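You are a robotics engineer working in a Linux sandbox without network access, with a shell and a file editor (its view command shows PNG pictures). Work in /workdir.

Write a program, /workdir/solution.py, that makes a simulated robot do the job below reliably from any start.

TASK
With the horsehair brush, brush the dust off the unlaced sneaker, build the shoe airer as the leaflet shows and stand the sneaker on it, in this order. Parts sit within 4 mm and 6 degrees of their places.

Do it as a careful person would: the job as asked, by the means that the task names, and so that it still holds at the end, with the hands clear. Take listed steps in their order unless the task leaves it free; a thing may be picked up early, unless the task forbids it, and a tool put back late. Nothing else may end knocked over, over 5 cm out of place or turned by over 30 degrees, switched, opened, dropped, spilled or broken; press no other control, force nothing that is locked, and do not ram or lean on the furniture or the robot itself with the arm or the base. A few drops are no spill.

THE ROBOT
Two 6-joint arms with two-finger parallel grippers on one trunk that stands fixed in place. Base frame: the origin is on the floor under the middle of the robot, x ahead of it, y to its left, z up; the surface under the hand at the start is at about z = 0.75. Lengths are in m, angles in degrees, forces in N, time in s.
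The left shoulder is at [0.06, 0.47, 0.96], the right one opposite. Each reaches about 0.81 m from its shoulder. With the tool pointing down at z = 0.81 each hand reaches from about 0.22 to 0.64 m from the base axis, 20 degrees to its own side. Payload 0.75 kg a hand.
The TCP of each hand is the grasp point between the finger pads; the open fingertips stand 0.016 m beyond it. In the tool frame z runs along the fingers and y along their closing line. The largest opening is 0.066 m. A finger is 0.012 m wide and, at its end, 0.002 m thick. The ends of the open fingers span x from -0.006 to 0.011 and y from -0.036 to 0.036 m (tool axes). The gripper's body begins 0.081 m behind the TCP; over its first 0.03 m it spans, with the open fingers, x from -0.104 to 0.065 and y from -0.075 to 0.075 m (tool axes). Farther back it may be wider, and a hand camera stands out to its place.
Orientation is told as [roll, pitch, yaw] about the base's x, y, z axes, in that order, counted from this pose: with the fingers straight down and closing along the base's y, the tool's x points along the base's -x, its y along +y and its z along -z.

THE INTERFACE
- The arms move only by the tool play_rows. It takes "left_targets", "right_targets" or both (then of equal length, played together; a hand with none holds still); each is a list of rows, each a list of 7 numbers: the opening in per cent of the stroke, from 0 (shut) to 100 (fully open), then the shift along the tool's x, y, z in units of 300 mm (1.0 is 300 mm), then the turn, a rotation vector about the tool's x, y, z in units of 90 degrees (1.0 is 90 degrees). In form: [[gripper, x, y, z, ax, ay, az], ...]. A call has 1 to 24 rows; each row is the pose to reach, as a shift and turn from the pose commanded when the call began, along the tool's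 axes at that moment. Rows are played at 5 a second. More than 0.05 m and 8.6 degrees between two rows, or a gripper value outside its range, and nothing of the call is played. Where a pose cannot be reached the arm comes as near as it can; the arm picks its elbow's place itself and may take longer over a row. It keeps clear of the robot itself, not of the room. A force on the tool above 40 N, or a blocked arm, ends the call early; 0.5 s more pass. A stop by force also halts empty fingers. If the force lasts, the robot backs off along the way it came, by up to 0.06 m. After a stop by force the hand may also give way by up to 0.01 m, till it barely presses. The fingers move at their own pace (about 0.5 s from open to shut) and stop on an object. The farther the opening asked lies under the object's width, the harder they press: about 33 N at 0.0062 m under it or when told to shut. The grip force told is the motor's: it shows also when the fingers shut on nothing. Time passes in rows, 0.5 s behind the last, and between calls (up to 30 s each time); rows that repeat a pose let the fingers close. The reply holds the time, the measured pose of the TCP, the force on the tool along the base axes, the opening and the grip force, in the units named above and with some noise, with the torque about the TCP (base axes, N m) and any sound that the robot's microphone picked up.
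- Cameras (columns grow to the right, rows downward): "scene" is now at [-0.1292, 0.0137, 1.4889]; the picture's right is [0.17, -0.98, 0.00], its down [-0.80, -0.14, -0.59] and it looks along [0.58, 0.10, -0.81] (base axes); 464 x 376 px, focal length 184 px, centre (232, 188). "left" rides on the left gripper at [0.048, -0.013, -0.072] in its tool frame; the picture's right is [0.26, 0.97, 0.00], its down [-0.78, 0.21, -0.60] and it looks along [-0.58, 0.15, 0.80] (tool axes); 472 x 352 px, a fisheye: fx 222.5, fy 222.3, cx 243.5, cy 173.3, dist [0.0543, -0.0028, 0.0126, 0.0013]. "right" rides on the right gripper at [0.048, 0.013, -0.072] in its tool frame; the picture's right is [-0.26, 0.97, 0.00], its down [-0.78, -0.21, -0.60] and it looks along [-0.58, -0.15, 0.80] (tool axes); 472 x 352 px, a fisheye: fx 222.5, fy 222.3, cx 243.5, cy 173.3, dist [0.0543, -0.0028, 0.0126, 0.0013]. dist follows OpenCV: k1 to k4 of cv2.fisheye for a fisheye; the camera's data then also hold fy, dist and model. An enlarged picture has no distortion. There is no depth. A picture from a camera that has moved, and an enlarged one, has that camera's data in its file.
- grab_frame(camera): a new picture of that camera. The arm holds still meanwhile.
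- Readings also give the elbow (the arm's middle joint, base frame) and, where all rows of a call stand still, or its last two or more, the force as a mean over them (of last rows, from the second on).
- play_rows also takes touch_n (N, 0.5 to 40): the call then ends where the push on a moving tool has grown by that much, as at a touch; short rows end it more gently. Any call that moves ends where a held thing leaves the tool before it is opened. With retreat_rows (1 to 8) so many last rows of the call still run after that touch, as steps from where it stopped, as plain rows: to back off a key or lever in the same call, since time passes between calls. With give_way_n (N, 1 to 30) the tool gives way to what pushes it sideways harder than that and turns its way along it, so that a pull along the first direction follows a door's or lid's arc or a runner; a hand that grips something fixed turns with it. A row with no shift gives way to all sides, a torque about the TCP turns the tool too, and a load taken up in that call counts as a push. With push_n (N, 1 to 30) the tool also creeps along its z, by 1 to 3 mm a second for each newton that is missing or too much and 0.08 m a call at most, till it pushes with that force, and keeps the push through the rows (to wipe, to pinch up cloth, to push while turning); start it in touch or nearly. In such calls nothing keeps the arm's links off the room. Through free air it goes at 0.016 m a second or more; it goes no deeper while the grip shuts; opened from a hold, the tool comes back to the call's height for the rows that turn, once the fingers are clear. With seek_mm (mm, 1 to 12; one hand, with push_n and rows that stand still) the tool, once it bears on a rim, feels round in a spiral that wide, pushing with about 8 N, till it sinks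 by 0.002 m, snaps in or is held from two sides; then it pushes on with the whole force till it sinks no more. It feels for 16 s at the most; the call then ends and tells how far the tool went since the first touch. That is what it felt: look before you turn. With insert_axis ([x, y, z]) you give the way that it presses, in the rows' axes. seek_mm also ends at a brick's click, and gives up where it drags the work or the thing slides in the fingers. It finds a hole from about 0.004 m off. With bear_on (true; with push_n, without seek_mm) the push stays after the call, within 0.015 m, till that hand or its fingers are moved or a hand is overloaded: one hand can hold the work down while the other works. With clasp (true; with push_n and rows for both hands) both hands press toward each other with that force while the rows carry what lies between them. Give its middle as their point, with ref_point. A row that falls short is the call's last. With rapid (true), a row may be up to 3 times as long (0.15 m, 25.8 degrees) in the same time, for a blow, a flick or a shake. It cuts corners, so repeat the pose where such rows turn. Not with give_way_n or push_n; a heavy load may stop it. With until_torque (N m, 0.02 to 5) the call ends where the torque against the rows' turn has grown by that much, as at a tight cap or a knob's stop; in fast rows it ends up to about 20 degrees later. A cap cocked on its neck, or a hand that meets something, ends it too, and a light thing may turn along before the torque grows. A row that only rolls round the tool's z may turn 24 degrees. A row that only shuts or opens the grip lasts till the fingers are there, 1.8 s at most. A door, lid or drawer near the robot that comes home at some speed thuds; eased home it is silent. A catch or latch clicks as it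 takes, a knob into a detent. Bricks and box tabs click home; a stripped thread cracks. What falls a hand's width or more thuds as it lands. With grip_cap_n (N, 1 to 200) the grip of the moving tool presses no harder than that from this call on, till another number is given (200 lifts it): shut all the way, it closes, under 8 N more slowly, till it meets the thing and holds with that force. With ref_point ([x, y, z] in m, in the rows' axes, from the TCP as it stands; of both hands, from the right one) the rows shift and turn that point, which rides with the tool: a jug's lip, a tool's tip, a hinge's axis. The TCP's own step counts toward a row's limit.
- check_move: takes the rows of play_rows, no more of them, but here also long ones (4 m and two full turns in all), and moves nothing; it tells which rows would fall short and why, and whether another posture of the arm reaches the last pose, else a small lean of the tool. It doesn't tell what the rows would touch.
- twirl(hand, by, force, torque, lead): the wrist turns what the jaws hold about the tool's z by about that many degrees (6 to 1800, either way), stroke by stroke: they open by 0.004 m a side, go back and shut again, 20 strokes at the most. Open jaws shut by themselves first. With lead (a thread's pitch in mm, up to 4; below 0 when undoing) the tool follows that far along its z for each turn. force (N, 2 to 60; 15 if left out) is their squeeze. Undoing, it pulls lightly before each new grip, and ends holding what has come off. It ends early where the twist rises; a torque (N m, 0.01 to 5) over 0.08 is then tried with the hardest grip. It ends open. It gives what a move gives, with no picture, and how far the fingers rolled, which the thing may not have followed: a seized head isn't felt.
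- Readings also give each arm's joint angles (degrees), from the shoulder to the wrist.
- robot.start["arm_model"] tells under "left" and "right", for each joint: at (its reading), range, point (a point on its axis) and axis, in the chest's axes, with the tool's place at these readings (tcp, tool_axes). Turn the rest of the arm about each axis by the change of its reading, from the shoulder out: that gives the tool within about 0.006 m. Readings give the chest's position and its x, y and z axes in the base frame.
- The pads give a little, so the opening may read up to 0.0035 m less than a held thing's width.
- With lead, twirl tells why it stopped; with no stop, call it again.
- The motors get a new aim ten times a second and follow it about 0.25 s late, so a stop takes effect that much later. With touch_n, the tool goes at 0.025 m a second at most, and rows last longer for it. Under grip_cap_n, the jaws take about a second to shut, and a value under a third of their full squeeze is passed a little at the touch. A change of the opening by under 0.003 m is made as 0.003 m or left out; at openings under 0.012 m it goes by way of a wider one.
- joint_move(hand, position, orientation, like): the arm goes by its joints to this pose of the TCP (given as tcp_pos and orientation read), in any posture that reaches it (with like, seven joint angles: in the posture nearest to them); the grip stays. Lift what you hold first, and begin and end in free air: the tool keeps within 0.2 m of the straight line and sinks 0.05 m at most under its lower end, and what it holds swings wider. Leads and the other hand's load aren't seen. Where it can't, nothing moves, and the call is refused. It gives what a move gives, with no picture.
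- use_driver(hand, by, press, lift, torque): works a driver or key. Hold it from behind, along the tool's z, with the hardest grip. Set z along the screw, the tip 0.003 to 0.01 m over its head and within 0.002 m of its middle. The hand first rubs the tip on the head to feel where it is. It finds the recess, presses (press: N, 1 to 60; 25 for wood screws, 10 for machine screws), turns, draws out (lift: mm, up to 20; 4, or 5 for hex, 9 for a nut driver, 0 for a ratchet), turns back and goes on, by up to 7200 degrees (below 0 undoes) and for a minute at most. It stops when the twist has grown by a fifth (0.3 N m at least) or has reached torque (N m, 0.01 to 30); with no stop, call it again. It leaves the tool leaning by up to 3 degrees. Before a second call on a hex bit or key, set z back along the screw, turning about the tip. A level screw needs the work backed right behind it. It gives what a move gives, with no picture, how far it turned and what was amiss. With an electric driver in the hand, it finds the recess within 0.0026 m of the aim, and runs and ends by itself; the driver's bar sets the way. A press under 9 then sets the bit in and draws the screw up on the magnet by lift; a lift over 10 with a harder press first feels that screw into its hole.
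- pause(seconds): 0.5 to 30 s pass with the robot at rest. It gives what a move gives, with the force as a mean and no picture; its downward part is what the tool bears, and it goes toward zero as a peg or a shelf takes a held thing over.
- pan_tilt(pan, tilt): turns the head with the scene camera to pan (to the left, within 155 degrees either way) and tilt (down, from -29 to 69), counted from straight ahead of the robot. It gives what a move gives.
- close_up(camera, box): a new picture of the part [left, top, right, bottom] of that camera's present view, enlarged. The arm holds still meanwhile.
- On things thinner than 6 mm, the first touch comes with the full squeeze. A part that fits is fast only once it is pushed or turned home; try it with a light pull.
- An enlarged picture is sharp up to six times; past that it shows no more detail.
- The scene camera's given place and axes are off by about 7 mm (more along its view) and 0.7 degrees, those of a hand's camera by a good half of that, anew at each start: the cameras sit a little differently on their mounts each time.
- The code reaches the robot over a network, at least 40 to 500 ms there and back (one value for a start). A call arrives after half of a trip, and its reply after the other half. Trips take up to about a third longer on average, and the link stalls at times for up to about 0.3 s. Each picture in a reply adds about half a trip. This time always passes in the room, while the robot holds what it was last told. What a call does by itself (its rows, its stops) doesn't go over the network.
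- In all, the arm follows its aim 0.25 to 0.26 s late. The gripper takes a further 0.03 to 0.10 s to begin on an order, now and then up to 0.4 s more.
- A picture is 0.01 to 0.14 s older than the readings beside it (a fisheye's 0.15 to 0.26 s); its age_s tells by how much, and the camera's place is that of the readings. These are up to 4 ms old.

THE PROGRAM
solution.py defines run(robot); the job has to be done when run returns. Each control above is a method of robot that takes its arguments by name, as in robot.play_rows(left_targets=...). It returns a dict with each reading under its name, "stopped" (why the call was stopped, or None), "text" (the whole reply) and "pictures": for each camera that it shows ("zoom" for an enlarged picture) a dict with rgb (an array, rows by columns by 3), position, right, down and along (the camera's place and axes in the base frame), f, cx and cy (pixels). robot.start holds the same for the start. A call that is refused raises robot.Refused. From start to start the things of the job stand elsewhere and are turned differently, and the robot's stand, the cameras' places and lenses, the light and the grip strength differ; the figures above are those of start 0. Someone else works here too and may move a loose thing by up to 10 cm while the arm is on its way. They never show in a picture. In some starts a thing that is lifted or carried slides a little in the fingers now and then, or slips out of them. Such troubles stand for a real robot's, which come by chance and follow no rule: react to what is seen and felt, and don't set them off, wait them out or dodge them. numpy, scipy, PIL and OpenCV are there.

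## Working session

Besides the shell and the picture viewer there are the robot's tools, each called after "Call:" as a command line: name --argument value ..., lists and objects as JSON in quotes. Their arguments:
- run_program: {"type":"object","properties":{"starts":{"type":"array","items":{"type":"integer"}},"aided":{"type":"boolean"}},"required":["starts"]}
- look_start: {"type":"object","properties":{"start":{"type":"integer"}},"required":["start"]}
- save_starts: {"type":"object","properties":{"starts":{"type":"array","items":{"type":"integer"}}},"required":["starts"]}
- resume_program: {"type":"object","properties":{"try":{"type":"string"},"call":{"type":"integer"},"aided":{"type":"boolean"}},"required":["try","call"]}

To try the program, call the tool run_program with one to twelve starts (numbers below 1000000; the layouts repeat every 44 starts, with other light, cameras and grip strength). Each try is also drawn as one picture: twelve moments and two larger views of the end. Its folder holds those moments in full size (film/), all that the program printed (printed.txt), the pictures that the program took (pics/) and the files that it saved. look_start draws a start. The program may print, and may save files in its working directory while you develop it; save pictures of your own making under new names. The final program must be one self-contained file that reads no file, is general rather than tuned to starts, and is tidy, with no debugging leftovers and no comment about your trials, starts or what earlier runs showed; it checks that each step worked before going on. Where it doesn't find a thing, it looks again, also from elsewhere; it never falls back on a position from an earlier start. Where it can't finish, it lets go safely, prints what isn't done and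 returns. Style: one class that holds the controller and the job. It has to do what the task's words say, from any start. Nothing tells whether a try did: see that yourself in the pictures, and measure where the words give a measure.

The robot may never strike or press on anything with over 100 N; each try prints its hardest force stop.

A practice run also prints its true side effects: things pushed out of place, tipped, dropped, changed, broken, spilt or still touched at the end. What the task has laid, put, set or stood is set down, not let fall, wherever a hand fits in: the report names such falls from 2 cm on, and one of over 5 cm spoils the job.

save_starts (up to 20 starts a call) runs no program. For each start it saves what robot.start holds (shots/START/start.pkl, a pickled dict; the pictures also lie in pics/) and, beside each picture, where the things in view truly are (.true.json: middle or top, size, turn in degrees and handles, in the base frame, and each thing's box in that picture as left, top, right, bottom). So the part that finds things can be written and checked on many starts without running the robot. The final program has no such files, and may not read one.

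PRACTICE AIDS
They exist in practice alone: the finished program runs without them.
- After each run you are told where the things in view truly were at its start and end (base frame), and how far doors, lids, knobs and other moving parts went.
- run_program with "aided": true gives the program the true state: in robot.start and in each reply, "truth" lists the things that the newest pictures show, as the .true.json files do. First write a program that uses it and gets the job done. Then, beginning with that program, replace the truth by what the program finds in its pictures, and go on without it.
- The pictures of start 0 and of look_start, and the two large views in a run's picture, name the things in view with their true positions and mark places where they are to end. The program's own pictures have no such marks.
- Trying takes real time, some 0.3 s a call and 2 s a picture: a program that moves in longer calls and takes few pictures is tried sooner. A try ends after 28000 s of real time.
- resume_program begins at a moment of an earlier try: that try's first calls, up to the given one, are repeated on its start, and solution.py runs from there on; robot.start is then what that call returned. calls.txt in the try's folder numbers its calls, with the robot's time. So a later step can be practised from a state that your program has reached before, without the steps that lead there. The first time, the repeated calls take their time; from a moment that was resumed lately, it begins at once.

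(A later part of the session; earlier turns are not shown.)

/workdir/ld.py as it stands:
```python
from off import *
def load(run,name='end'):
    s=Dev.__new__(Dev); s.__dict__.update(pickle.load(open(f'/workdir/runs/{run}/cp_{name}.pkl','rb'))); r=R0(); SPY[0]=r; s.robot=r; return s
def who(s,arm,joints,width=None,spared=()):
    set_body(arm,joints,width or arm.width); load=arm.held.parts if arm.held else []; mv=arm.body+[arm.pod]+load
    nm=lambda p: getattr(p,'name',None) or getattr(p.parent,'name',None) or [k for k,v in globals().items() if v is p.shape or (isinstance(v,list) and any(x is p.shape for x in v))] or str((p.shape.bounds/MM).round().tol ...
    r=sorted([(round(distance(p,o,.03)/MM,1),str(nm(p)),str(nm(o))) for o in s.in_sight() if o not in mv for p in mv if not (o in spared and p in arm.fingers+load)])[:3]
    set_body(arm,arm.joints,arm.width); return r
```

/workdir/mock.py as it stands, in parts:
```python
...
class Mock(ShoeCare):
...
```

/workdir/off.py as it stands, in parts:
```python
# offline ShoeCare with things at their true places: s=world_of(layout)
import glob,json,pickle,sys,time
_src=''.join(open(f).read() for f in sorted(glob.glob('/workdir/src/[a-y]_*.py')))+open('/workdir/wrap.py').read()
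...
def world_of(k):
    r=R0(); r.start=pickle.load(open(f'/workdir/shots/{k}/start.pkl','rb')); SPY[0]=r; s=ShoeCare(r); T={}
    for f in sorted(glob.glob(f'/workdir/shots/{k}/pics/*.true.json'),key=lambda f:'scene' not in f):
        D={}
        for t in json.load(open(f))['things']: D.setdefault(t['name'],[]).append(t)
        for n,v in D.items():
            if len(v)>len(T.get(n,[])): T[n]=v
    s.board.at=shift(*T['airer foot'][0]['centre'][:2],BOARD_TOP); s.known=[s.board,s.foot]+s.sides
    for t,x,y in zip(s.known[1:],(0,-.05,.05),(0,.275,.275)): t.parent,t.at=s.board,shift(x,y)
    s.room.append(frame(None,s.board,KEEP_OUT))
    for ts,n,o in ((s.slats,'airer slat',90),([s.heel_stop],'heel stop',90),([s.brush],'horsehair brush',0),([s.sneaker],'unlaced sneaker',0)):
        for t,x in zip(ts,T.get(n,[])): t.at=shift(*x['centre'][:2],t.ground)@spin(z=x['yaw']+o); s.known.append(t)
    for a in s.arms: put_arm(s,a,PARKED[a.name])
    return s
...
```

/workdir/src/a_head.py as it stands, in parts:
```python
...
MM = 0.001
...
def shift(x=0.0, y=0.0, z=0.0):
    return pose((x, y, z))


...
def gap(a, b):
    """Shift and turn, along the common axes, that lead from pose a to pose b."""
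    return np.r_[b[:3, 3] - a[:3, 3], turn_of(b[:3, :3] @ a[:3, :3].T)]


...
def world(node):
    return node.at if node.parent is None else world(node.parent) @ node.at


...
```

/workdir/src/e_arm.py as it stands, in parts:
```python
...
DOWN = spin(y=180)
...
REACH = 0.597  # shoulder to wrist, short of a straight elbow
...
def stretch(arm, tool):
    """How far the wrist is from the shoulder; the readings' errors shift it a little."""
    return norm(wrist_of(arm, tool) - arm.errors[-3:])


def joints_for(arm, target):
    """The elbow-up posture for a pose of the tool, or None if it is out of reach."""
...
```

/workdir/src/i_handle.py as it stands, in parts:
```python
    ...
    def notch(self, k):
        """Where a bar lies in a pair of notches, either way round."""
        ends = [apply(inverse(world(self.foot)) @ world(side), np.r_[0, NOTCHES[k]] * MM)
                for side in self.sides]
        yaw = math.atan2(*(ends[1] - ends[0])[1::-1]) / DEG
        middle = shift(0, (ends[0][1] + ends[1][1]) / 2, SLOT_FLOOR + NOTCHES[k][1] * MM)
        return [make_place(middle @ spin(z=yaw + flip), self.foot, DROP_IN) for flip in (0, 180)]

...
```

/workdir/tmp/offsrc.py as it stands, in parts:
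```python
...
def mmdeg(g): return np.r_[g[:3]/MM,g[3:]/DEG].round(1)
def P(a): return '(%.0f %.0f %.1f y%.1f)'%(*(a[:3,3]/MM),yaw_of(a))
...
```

```bash
cd /workdir && sed -i "s/t.ground)/.756 if 'a' in n[:1] or n[:4]=='heel' else .75)/" off.py && cat > mocks.sh <<'EOF'
#!/bin/bash
# mocks.sh steps layouts... (two processes)
cd /workdir; st=$1; shift; a=(); b=(); i=0
for k in "$@"; do if ((i++%2)); then b+=($k); else a+=($k); fi; done
timeout 560 ./py mock.py $st ${a[@]} > tmp/m0.txt 2>&1 &
sleep 1; timeout 560 ./py mock.py $st ${b[@]} > tmp/m1.txt 2>&1; wait; cat tmp/m0.txt tmp/m1.txt | sort -n | cut -c1-${W:-520}
EOF
chmod +x mocks.sh; ./mocks.sh qras 3 12 17 19
```

```text
  s.out.append('FAIL %s: %s'%(st,e)); s.out.append(' < '.join(f.name for f in traceback.extract_tb(e.__traceback__)[:0:-1])); pickle.dump({k:v for k,v in s.__dict__.items() if k!='robot'},open('/workdir/tmp/fail%d.pkl'%k,'wb')); break
  s.out.append('FAIL %s: %s'%(st,e)); s.out.append(' < '.join(f.name for f in traceback.extract_tb(e.__traceback__)[:0:-1])); pickle.dump({k:v for k,v in s.__dict__.items() if k!='robot'},open('/workdir/tmp/fail%d.pkl'%k,'wb')); break
/workdir/mock.py:42: DeprecationWarning: Pickle, copy, and deepcopy support will be removed from itertools in Python 3.14.
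/workdir/mock.py:42: DeprecationWarning: Pickle, copy, and deepcopy support will be removed from itertools in Python 3.14.
3 brush:R1 sneak:L3 >190,220 sneak:L3 >190,220 [222s] >175,-92 [23s] side:L1 >58,0 side:L1 >-58,0 FAIL build_airer: no hand can take the heel stop where it is to go carry < shelve < bring < install < build_airer cpu 54 pics 56
12 brush:L2 >0,-60 brush:R1 sneak:L4 >190,220 sneak:L3 >220,220 [279s] >0,-60 brush:L1 >190,-65 [56s] side:L1 >58,0 side:L1 >-58,0 FAIL build_airer: no hand can take the heel stop where it is to go carry < shelve < bring < install < build_airer cpu 104 pics 74
17 brush:L9/lean16 >0,-60 brush:R1 FAIL quick_brush: no hand can take the sneaker where it is to go carry < shelve < bring < brush_sneaker cpu 13 pics 13
19 brush:R8/lean-22 sneak:L3 >220,220 sneak:L3 >220,220 [245s] >175,-118 [21s] side:L1 >58,0 side:L1 >-58,0 FAIL build_airer: no hand can take the heel stop where it is to go carry < shelve < bring < install < build_airer cpu 31 pics 56
```

```bash
cd /workdir && sed -i 's/^import glob,json,pickle,sys,time/import glob,json,pickle,sys,time,warnings; warnings.simplefilter("ignore")/' off.py && cat >> ld.py <<'EOF'
def failed(k):
    from mock import Mock
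    s=Mock.__new__(Mock); s.__dict__.update(pickle.load(open(f'/workdir/tmp/fail{k}.pkl','rb'))); return s
def why(s,arm,thing,at,grasps=None,n=6):
    out=[]
    for g in sorted(grasps or thing.grasps,key=lambda g:g.cost):
        t=at@g.at; q=joints_for(arm,t); lab=mmdeg(gap(DOWN,g.at)).round().tolist()
        if q is None or joints_for(arm,shift(z=.045)@t) is None: out.append((-100-(stretch(arm,t)-REACH)/MM,lab,'reach %.0f'%(stretch(arm,t)/MM))); continue
        b=thing.parent,thing.at,arm.held; thing.parent,thing.at,arm.held=None,at,None; w=who(s,arm,q,thing.gape,[s.table,s.board]+thing.parts); thing.parent,thing.at,arm.held=b
        out.append((float(w[0][0]),lab,w[0][1:]))
    for o in sorted(out,key=lambda o:-o[0])[:n]: print(arm.name,o)
EOF
cat > tmp/q.py <<'EOF'
from ld import *
s=failed(3); L,R=s.arms; print(P(world(s.heel_stop))); why(s,R,s.heel_stop,world(s.heel_stop),n=5); why(s,R,s.heel_stop,world(s.notch(5)[0]),n=2)
s=failed(17); L,R=s.arms; print(P(world(s.sneaker))); why(s,L,s.sneaker,world(s.sneaker))
EOF
./py tmp/q.py; grep -n "leaflet" shots/3/pics/*scene.true.json | head -2 | cut -c1-100; python3 -c "
import json,glob
for f in glob.glob('/workdir/shots/3/pics/*.true.json'):
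    for t in json.load(open(f))['things']:
        if t['name']=='leaflet': print(t)"
```

```text
(315 -400 756.0 y0.0)
right (np.float64(385.2627081976384), [-41.0, 0.0, 34.0, -62.0, -0.0, 169.0], 'reach 112')
right (np.float64(380.57944053409426), [-34.0, 0.0, 40.0, 0.0, -40.0, 0.0], 'reach 116')
right (np.float64(374.78879489248186), [-28.0, 0.0, 34.0, -62.0, -0.0, 169.0], 'reach 122')
right (np.float64(369.8132394707456), [-21.0, 0.0, 40.0, 0.0, -40.0, 0.0], 'reach 127')
right (np.float64(363.8687304637351), [-15.0, 0.0, 34.0, -62.0, -0.0, 169.0], 'reach 133')
right (29.1, [4.0, 0.0, 38.0, 0.0, 0.0, 0.0], ('[[-20.0, -27.0, -82.0], [30.0, -5.0, -33.0]]', 'heel stop'))
right (29.1, [-4.0, 0.0, 38.0, 0.0, 0.0, 180.0], ('[[-20.0, -27.0, -82.0], [30.0, -5.0, -33.0]]', 'heel stop'))
(651 270 750.0 y89.0)
left (np.float64(-137.80147793574253), [-65.0, 38.0, 81.0, 0.0, -10.0, 4.0], 'reach 635')
left (np.float64(-141.81428575820945), [-73.0, 37.0, 80.0, 15.0, 0.0, -175.0], 'reach 639')
left (np.float64(-156.5164993412005), [-68.0, 37.0, 82.0, 1.0, -20.0, 4.0], 'reach 654')
left (np.float64(-160.56162887938933), [-76.0, 37.0, 79.0, 31.0, 1.0, -173.0], 'reach 658')
left (np.float64(-200.93952172134024), [-65.0, -38.0, 81.0, -0.0, -10.0, -4.0], 'reach 698')
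left (np.float64(-203.5548850431711), [-73.0, -37.0, 80.0, -15.0, 0.0, 175.0], 'reach 701')
```

```bash
cd /workdir && ls -la && wc -l src/*.py
```

```text
total 316
drwxr-xr-x  9 agent agent  4096 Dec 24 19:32 .
drwxr-xr-x 22 root  root   4096 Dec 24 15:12 ..
drwxr-xr-x  2 agent agent  4096 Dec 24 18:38 __pycache__
-rw-r--r--  1 agent agent   707 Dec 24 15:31 an1.py
-rw-r--r--  1 agent agent  2263 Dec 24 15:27 base.py
-rw-r--r--  1 agent agent  1595 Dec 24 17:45 brs.py
-rw-r--r--  1 agent agent  1321 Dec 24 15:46 dev.py
-rw-r--r--  1 agent agent  2537 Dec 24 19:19 dims.py
-rw-r--r--  1 agent agent  2381 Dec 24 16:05 e1.py
-rw-r--r--  1 agent agent  2913 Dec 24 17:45 e10.py
-rw-r--r--  1 agent agent  1289 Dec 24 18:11 e11.py
-rw-r--r--  1 agent agent   953 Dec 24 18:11 e11x.py
-rw-r--r--  1 agent agent  1559 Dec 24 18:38 e12.py
-rw-r--r--  1 agent agent  1223 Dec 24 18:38 e12x.py
-rw-r--r--  1 agent agent   873 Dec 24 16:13 e2.py
-rw-r--r--  1 agent agent  1608 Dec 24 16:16 e3.py
-rw-r--r--  1 agent agent  2331 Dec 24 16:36 e4.py
-rw-r--r--  1 agent agent  1157 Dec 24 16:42 e5.py
-rw-r--r--  1 agent agent  1101 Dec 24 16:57 e6.py
-rw-r--r--  1 agent agent  1288 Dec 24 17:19 e7.py
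-rw-r--r--  1 agent agent  1306 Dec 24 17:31 e8.py
-rw-r--r--  1 agent agent  1348 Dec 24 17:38 e9.py
-rw-r--r--  1 agent agent  2577 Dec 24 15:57 exp.py
-rw-r--r--  1 agent agent  4291 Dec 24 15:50 fing.py
-rw-r--r--  1 agent agent  4042 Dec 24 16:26 fing2.py
-rw-r--r--  1 agent agent  2008 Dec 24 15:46 geo1.py
-rw-r--r--  1 agent agent  4783 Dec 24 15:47 geo2.py
-rw-r--r--  1 agent agent  1400 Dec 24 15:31 kin.py
-rw-r--r--  1 agent agent  1941 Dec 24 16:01 lag.py
-rwxr-xr-x  1 agent agent    57 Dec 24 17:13 last
-rw-r--r--  1 agent agent  1589 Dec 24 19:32 ld.py
-rwxr-xr-x  1 agent agent   271 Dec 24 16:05 mk.sh
-rw-r--r--  1 agent agent  2854 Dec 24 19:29 mock.py
-rwxr-xr-x  1 agent agent   352 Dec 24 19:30 mocks.sh
-rw-r--r--  1 agent agent   663 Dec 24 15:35 mont.py
-rw-r--r--  1 agent agent  1593 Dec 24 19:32 off.py
-rw-r--r--  1 agent agent   336 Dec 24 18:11 pho.py
drwxr-xr-x  2 agent agent  4096 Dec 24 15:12 pics
-rwxr-xr-x  1 agent agent    70 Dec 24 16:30 py
-rw-r--r--  1 agent agent  1209 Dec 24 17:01 replay.py
drwxr-xr-x 31 agent agent  4096 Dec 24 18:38 runs
drwxr-xr-x 22 agent agent  4096 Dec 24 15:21 shots
-rw-r--r--  1 agent agent  3033 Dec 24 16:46 snk0.py
-rw-r--r--  1 agent agent  5642 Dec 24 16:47 snk1.py
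-rw-r--r--  1 agent agent 68171 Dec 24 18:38 solution.py
drwxr-xr-x  2 agent agent  4096 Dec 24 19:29 src
drwxr-xr-x  3 agent agent  4096 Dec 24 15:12 start0
-rw-r--r--  1 agent agent  1158 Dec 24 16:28 t1.py
-rw-r--r--  1 agent agent  1188 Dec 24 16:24 t2.py
-rw-r--r--  1 agent agent   617 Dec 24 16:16 t3.py
-rw-r--r--  1 agent agent  2166 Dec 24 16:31 t4.py
-rw-r--r--  1 agent agent  2012 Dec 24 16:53 t5.py
-rw-r--r--  1 agent agent  1662 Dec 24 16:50 t6.py
-rw-r--r--  1 agent agent  1752 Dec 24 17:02 t7.py
drwxr-xr-x  4 agent agent  4096 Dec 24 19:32 tmp
-rw-r--r--  1 agent agent  1972 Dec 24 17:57 unwrap.py
-rw-r--r--  1 agent agent  1431 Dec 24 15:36 v0.py
-rw-r--r--  1 agent agent  4356 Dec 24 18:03 wrap.py
  117 src/a_head.py
   84 src/b_shapes.py
   89 src/c_parts.py
  232 src/d_fit.py
  179 src/e_arm.py
  118 src/f_kinds.py
  138 src/g_control.py
  158 src/h_see.py
  211 src/i_handle.py
   83 src/j_brush.py
  123 src/k_job.py
    4 src/z_run.py
 1536 total
```

```bash
cd /workdir && cat src/a_head.py src/b_shapes.py src/c_parts.py
```

```text
"""Brush the dust off the unlaced sneaker, build the shoe airer, stand the sneaker on it.

The arms' readings are some millimetres and degrees off, so every grasp and every placing is
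measured: shape models of the things are fitted to the edges in the scene camera's and the hand
cameras' pictures. The joints have friction, so the hands are brought to a pose by a servo on the
joint readings. Lengths are in metres, poses are 4 x 4 matrices.
"""
import contextlib
import itertools
import math
from types import SimpleNamespace as Record

import cv2
import numpy as np
from scipy import ndimage
from scipy.spatial.transform import Rotation

MM = 0.001
DEG = math.pi / 180


# ---------------------------------------------------------------- poses and frames

def turn(vector):
    """Rotation matrix of a rotation vector."""
    return cv2.Rodrigues(np.asarray(vector, float))[0]


def turn_of(matrix):
    """Rotation vector of a rotation matrix or a pose."""
    return Rotation.from_matrix(matrix[:3, :3]).as_rotvec()


def pose(place=(0, 0, 0), axes=None):
    result = np.eye(4)
    result[:3, 3] = place
    if axes is not None:
        result[:3, :3] = axes
    return result


def shift(x=0.0, y=0.0, z=0.0):
    return pose((x, y, z))


def spin(x=0.0, y=0.0, z=0.0):
    """A turn about x, then y, then z, in degrees."""
    return pose(axes=turn((0, 0, z * DEG)) @ turn((0, y * DEG, 0)) @ turn((x * DEG, 0, 0)))


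def inverse(a):
    return pose(-a[:3, :3].T @ a[:3, 3], a[:3, :3].T)


def apply(a, points):
    return np.asarray(points, float) @ a[:3, :3].T + a[:3, 3]


def gap(a, b):
    """Shift and turn, along the common axes, that lead from pose a to pose b."""
    return np.r_[b[:3, 3] - a[:3, 3], turn_of(b[:3, :3] @ a[:3, :3].T)]


def moved(a, step):
    return pose(a[:3, 3] + step[:3], turn(step[3:]) @ a[:3, :3])


def nearest_axes(rows):
    """The rotation matrix nearest to three axes."""
    left, _, right = np.linalg.svd(np.array(rows, float).T)
    return left @ right


def yaw_of(a):
    return math.atan2(a[1, 0], a[0, 0]) / DEG


def norm(vectors):
    return np.linalg.norm(vectors, axis=-1)


def unit(vectors):
    return vectors / (norm(vectors)[..., None] + 1e-12)


def frame(at=None, parent=None, shape=None, **more):
    """A node in the tree of frames: a thing, a tool or a camera. It equals only itself."""
    return Record(key=object(), at=np.eye(4) if at is None else at, parent=parent, shape=shape, **more)


def make_thing(name, *shapes, **more):
    """A loose thing: a frame with its first shape, on which its other shapes hang."""
    thing = frame(None, None, shapes[0], name=name, home=None, **more)
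    thing.corners = np.vstack([shape.corners for shape in shapes])
    thing.parts = [thing] + [frame(None, thing, shape) for shape in shapes[1:]]
    return thing


def world(node):
    return node.at if node.parent is None else world(node.parent) @ node.at


def hangs_on(node, other):
    return node is not None and (node is other or hangs_on(node.parent, other))


def attach(node, parent):
    """Hang a frame on another parent and leave it where it is."""
    at = world(node)
    node.parent, node.at = parent, at if parent is None else inverse(world(parent)) @ at


def spread(shifts, turns):
    """Doubt about a pose along its own axes, from millimetres and degrees."""
    return np.diag(np.r_[np.broadcast_to(shifts, 3) * MM, np.broadcast_to(turns, 3) * DEG])


# ---------------------------------------------------------------- shapes

BEECH, PINE, SLATE, WALNUT = (220, 176, 118), (180, 152, 108), (75, 71, 62), (88, 60, 40)


def block(x, y, z):
    """The 8 corners of a box, from its ranges in millimetres."""
    return np.array(list(itertools.product(x, y, z)), float) * MM


def wedge(low, high):
    """The 8 corners of a block between two level rectangles, each (x range, y range, z) in mm."""
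    return np.array([(end[0][i], end[1][j], end[2]) for i in (0, 1) for j in (0, 1)
                     for end in (low, high)], float) * MM


def loft(low, high):
    """Blocks between two rings, each a list of stations (x, right y, left y, z) in mm."""
    rings = np.array([low, high], float) * MM
    return [np.array([ring[k + i, [0, 1 + j, 3]] for i in (0, 1) for j in (0, 1) for ring in rings])
            for k in range(len(low) - 1)]


def reach_into(planes, points):
    """How far points lie outside the nearest block (negative: inside)."""
    return (np.einsum('mfk,nk->nmf', planes[..., :3], points) - planes[..., 3]).max(2).min(1)


def make_shape(blocks, colour=None, pitch=8 * MM):
    """A union of convex blocks: their faces, and points along its edges."""
    corners = np.array(blocks)
    cube = corners.reshape(-1, 2, 2, 2, 3)
    planes = []
    for axis, end in itertools.product((1, 2, 3), (0, 1)):
        face = cube.take(end, axis)
        normal = unit(np.cross(face[:, 1, 1] - face[:, 0, 0], face[:, 1, 0] - face[:, 0, 1]))
        middle = face.mean((1, 2))
        normal *= np.sign(((middle - corners.mean(1)) * normal).sum(1))[:, None]
        planes.append(np.c_[normal, (normal * middle).sum(1)])
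    planes, points, tangents = np.stack(planes, 1), [], []
    for axis in (1, 2, 3):
        for a, b in zip(cube.take(0, axis).reshape(-1, 3), cube.take(1, axis).reshape(-1, 3)):
            count = round(norm(b - a) / pitch)
            points += [a + (b - a) * (k + 0.5) / count for k in range(count)]
            tangents += [unit(b - a)] * count
    points, tangents = np.array(points), np.array(tangents)
    across = unit(np.cross(tangents, (0.31, 0.52, 0.83)))
    filled = sum(reach_into(planes, points + 0.1 * MM * (
        math.cos(a) * across + math.sin(a) * np.cross(tangents, across))) < 0
        for a in np.arange(12) * math.pi / 6)
    keep = np.flatnonzero(filled % 6)
    keep = keep[np.sort(np.unique(np.round(points[keep] / MM, 1), axis=0, return_index=True)[1])]
    corners = corners.reshape(-1, 3)
    return Record(planes=planes, points=points[keep], tangents=tangents[keep], pitch=pitch,
                  corners=corners, bounds=np.stack([corners.min(0), corners.max(0)]), colour=colour)


def distance(a, b, enough):
    """How far two things are apart (negative: they overlap), but no more than is enough."""
    between = inverse(world(a)) @ world(b)
    for one, other, at in ((a, b, between), (b, a, inverse(between))):
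        low, high = one.shape.bounds + np.array([[-1], [1]]) * max(enough, 0)
        corners = apply(at, other.shape.corners)
        if (corners.max(0) < low).any() or (corners.min(0) > high).any():
            break
        points = apply(at, other.shape.points)
        near = points[((points > low) & (points < high)).all(1)]
        if len(near):
            enough = min(enough, reach_into(one.shape.planes, near).min())
    return enough


def overlap(a, b):
    """Whether the core of one thing lies in another."""
    core = 0.7 * a.shape.points + 0.3 * a.shape.corners.mean(0)
    return reach_into(b.shape.planes, apply(inverse(world(b)) @ world(a), core[::3])).min() < 0


def misplaced(thing, goal):
    """How far a thing's corners are from where they should be, along each of the goal's axes."""
    corners = thing.shape.corners
    return np.abs(apply(inverse(goal) @ world(thing), corners) - corners).max(0)


def foot_blocks():
    blocks = [block((-75, 75), (-135, 135), (0, 4))]
    for x, s in itertools.product((-58, 58), (-1, 1)):
        blocks += [block((x + s * 4.7, x + s * 8.5), (-130, 130), (4, 18)),
                   block((x - 4.7, x + 4.7), (s * 125.9, s * 130), (4, 18))]
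    return blocks + [block((-49.5, 49.5), (s * 129.3, s * 132.7), (4, 12.4)) for s in (-1, 1)]


def side_blocks():
    """A side stands along y with its low end at +y: seven teeth with six notches between them."""
    cuts = [124.8] + [y + s * 8.25 for y, _ in NOTCHES for s in (1, -1)] + [-124.8]
    blocks = []
    for k, (high, low) in enumerate(zip(cuts, cuts[1:])):
        corners = block((-4, 4), (low, high), (0, NOTCHES[k // 2][1] if k % 2 else 1))
        if k % 2 == 0:
            corners[1::2, 2] = 60.5 * MM - 0.138 * corners[1::2, 1]
        blocks.append(corners)
    return blocks


def sneaker_shapes():
    """Sole, upper, collar with tongue, eyelets and the dark inside; the toe points along x."""
    tread, welt, waist, top = SNEAKER_RINGS
    collar = loft([(-127, 0, 10, 92), (-120, 0, 23, 88), (-108, 18, 33, 80), (-87, 28, 39, 75),
                   (-55, 33, 40, 80), (-32, 36, 39, 93), (-18, 37, 40, 99)],
                  [(-127, 0, 11, 103), (-113, 0, 23, 105), (-106, 17, 32, 93), (-85, 25, 39, 81),
                   (-58, 30, 43, 88), (-37, 31, 44, 105), (-19, 33, 42, 109)])
    tongue = loft([(-26, -29, 33, 98), (-20, -30, 30, 105)], [(-42, -25, 25, 124), (-40, -23, 24, 123)])
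    eyelets = [block((x - 3.2, x + 3.2), (s * y - 2.6, s * y + 2.6), (z - 2, z + 2.5)) for s in (1, -1)
               for x, y, z in ((51, 22, 67), (35, 29, 72), (18, 34, 78), (3, 38, 86), (-13, 41, 96))]
    inside = loft(*(top[1:6] * (1, 0.8, 0.8, 1) + (0, 0, 0, z) for z in (-3, 2)))
    return [make_shape(blocks, colour, 2.5 * MM) for blocks, colour in (
        (loft(tread, welt), (230, 215, 192)),
        (loft(welt, waist) + loft(waist, top), (195, 184, 158)),
        (collar + [b * (1, -1, 1) for b in collar] + tongue, (93, 97, 100)),
        (eyelets, (40, 40, 42)), (inside, (32, 35, 38)))]


# Level cuts through the sneaker from its tread to its collar, as stations from heel to toe.
SNEAKER_RINGS = np.array([
    [(-134, -10, 11, 6), (-127, -24, 25, 4), (-110, -36, 37, 1), (-86, -39, 40, 1),
     (-55, -40, 38, 1), (-20, -43, 38, 2), (15, -49, 47, 1), (50, -53, 54, 1),
     (80, -48, 52, 3), (107, -32, 41, 7), (122, -14, 28, 12), (131, -2, 13, 15)],
    [(-132, -8, 8, 30), (-125, -23, 23, 31), (-110, -34, 35, 31), (-86, -37, 38, 30),
     (-55, -37, 36, 30), (-20, -40, 36, 27), (15, -47, 44, 22), (50, -50, 51, 19),
     (80, -45, 49, 21), (106, -31, 42, 25), (122, -15, 28, 28), (130, 0, 13, 29)],
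    [(-133, -9, 9, 60), (-126, -23, 22, 60), (-110, -35, 33, 60), (-86, -40, 37, 58),
     (-55, -44, 39, 54), (-20, -48, 42, 55), (15, -49, 46, 51), (50, -49, 49, 46),
     (80, -42, 47, 44), (105, -28, 36, 41), (118, -11, 24, 39), (126, 0, 14, 37)],
    [(-132, -7, 7, 87), (-124, -18, 18, 90), (-108, -28, 29, 82), (-86, -34, 34, 74),
     (-55, -39, 38, 80), (-20, -40, 39, 99), (15, -35, 33, 81), (50, -22, 21, 69),
     (78, -17, 19, 62), (101, -11, 16, 58), (114, -3, 12, 50), (123, 2, 8, 44)]])
NOTCHES = [(110 - 44 * k, 34.3 + 6.07 * k) for k in range(6)]  # y and floor height on a side, mm
SLOT_X, SLOT_FLOOR = 58 * MM, 4 * MM
BOARD_THICKNESS = 6 * MM

FOOT = make_shape(foot_blocks(), SLATE, 3 * MM)
SIDE = make_shape(side_blocks(), BEECH, 2 * MM)
# The bars are 15 mm wide; their rounded edges show a little inside of that.
SLAT = make_shape([block((-71.8, 71.8), (-7.1, 7.1), (0, 14.85))], BEECH, 2 * MM)
HEEL_STOP = make_shape([block((-71.8, 71.8), (-7.1, 7.1), (0, 41.85))], WALNUT, 2 * MM)
BOARD = make_shape([block((-117.5, 117.5), (-405, 405), (-6, 0))], PINE, 5 * MM)
CLEATS = make_shape([block((x + s * 5.2, x + s * 12.4), (y - 11.7, y + 11.7), (0, 12))
                     for x in (-50, 50) for y in (205, 345) for s in (-1, 1)], BEECH, 2 * MM)
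BRUSH = [make_shape([block((-53.2, 53.2), (-19.5, 19.5), (23.5, 41.6))], (190, 123, 52), 3 * MM),
         make_shape([block((-51.5, 51.5), (-17.5, 17.5), (0, 23.5))], (48, 30, 18), 3 * MM)]
SNEAKER = sneaker_shapes()
# Room that the hands keep out of, seen from the board: the leaflet and the other shoe care things.
KEEP_OUT = make_shape([wedge(((-100, 100), (-840, -413), -6), ((80, 100), (-840, -413), 262)),
                       block((155, 400), (-358, -202), (-6, 145)),
                       block((132, 160), (-330, -226), (-6, 105)),
                       block((135, 600), (-900, -530), (-6, 250)),
                       block((480, 700), (-530, 500), (-6, 250))], pitch=15 * MM)
PLATFORM = make_shape([block((-300, 178), (-600, 600), (770, 842))], pitch=20 * MM)
TABLE = make_shape([block((-200, 1200), (-1000, 1000), (700, 750))], (148, 99, 74), 0.2)

FINGERS = [make_shape([wedge(((-0.9, 9.4), (0.3 * s, 1.4 * s), 17.9), ((-18, 19), (4.8 * s, 23.9 * s), -32)),
                       wedge(((-18, 19), (4.8 * s, 23.9 * s), -32), ((-26.4, 22), (7.3 * s, 20 * s), -55))],
                      (45, 45, 45), 1.5 * MM) for s in (1, -1)]
KNUCKLES = [make_shape([wedge(((-8, 22), (5 * s, 24 * s), -33), ((-20, 30), (6 * s, 27 * s), -48)),
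                        block((-20, 30), (6 * s, 27 * s), (-82, -48))]) for s in (1, -1)]
PALM = make_shape([block((-30, 30), (-75, 75), (-112, -74)),
                   block((-104, -30), (-25, 25), (-135, -83)),
                   block((-32, 32), (-32, 32), (-225, -112))])
CAMERA_POD = make_shape([block((30, 65), (-24, 24), (-92, -66))])
FOREARM = make_shape([block((-20, 130), (-40, 40), (-35, 35)),
                      block((130, 330), (-25, 25), (-25, 25))], pitch=20 * MM)
```

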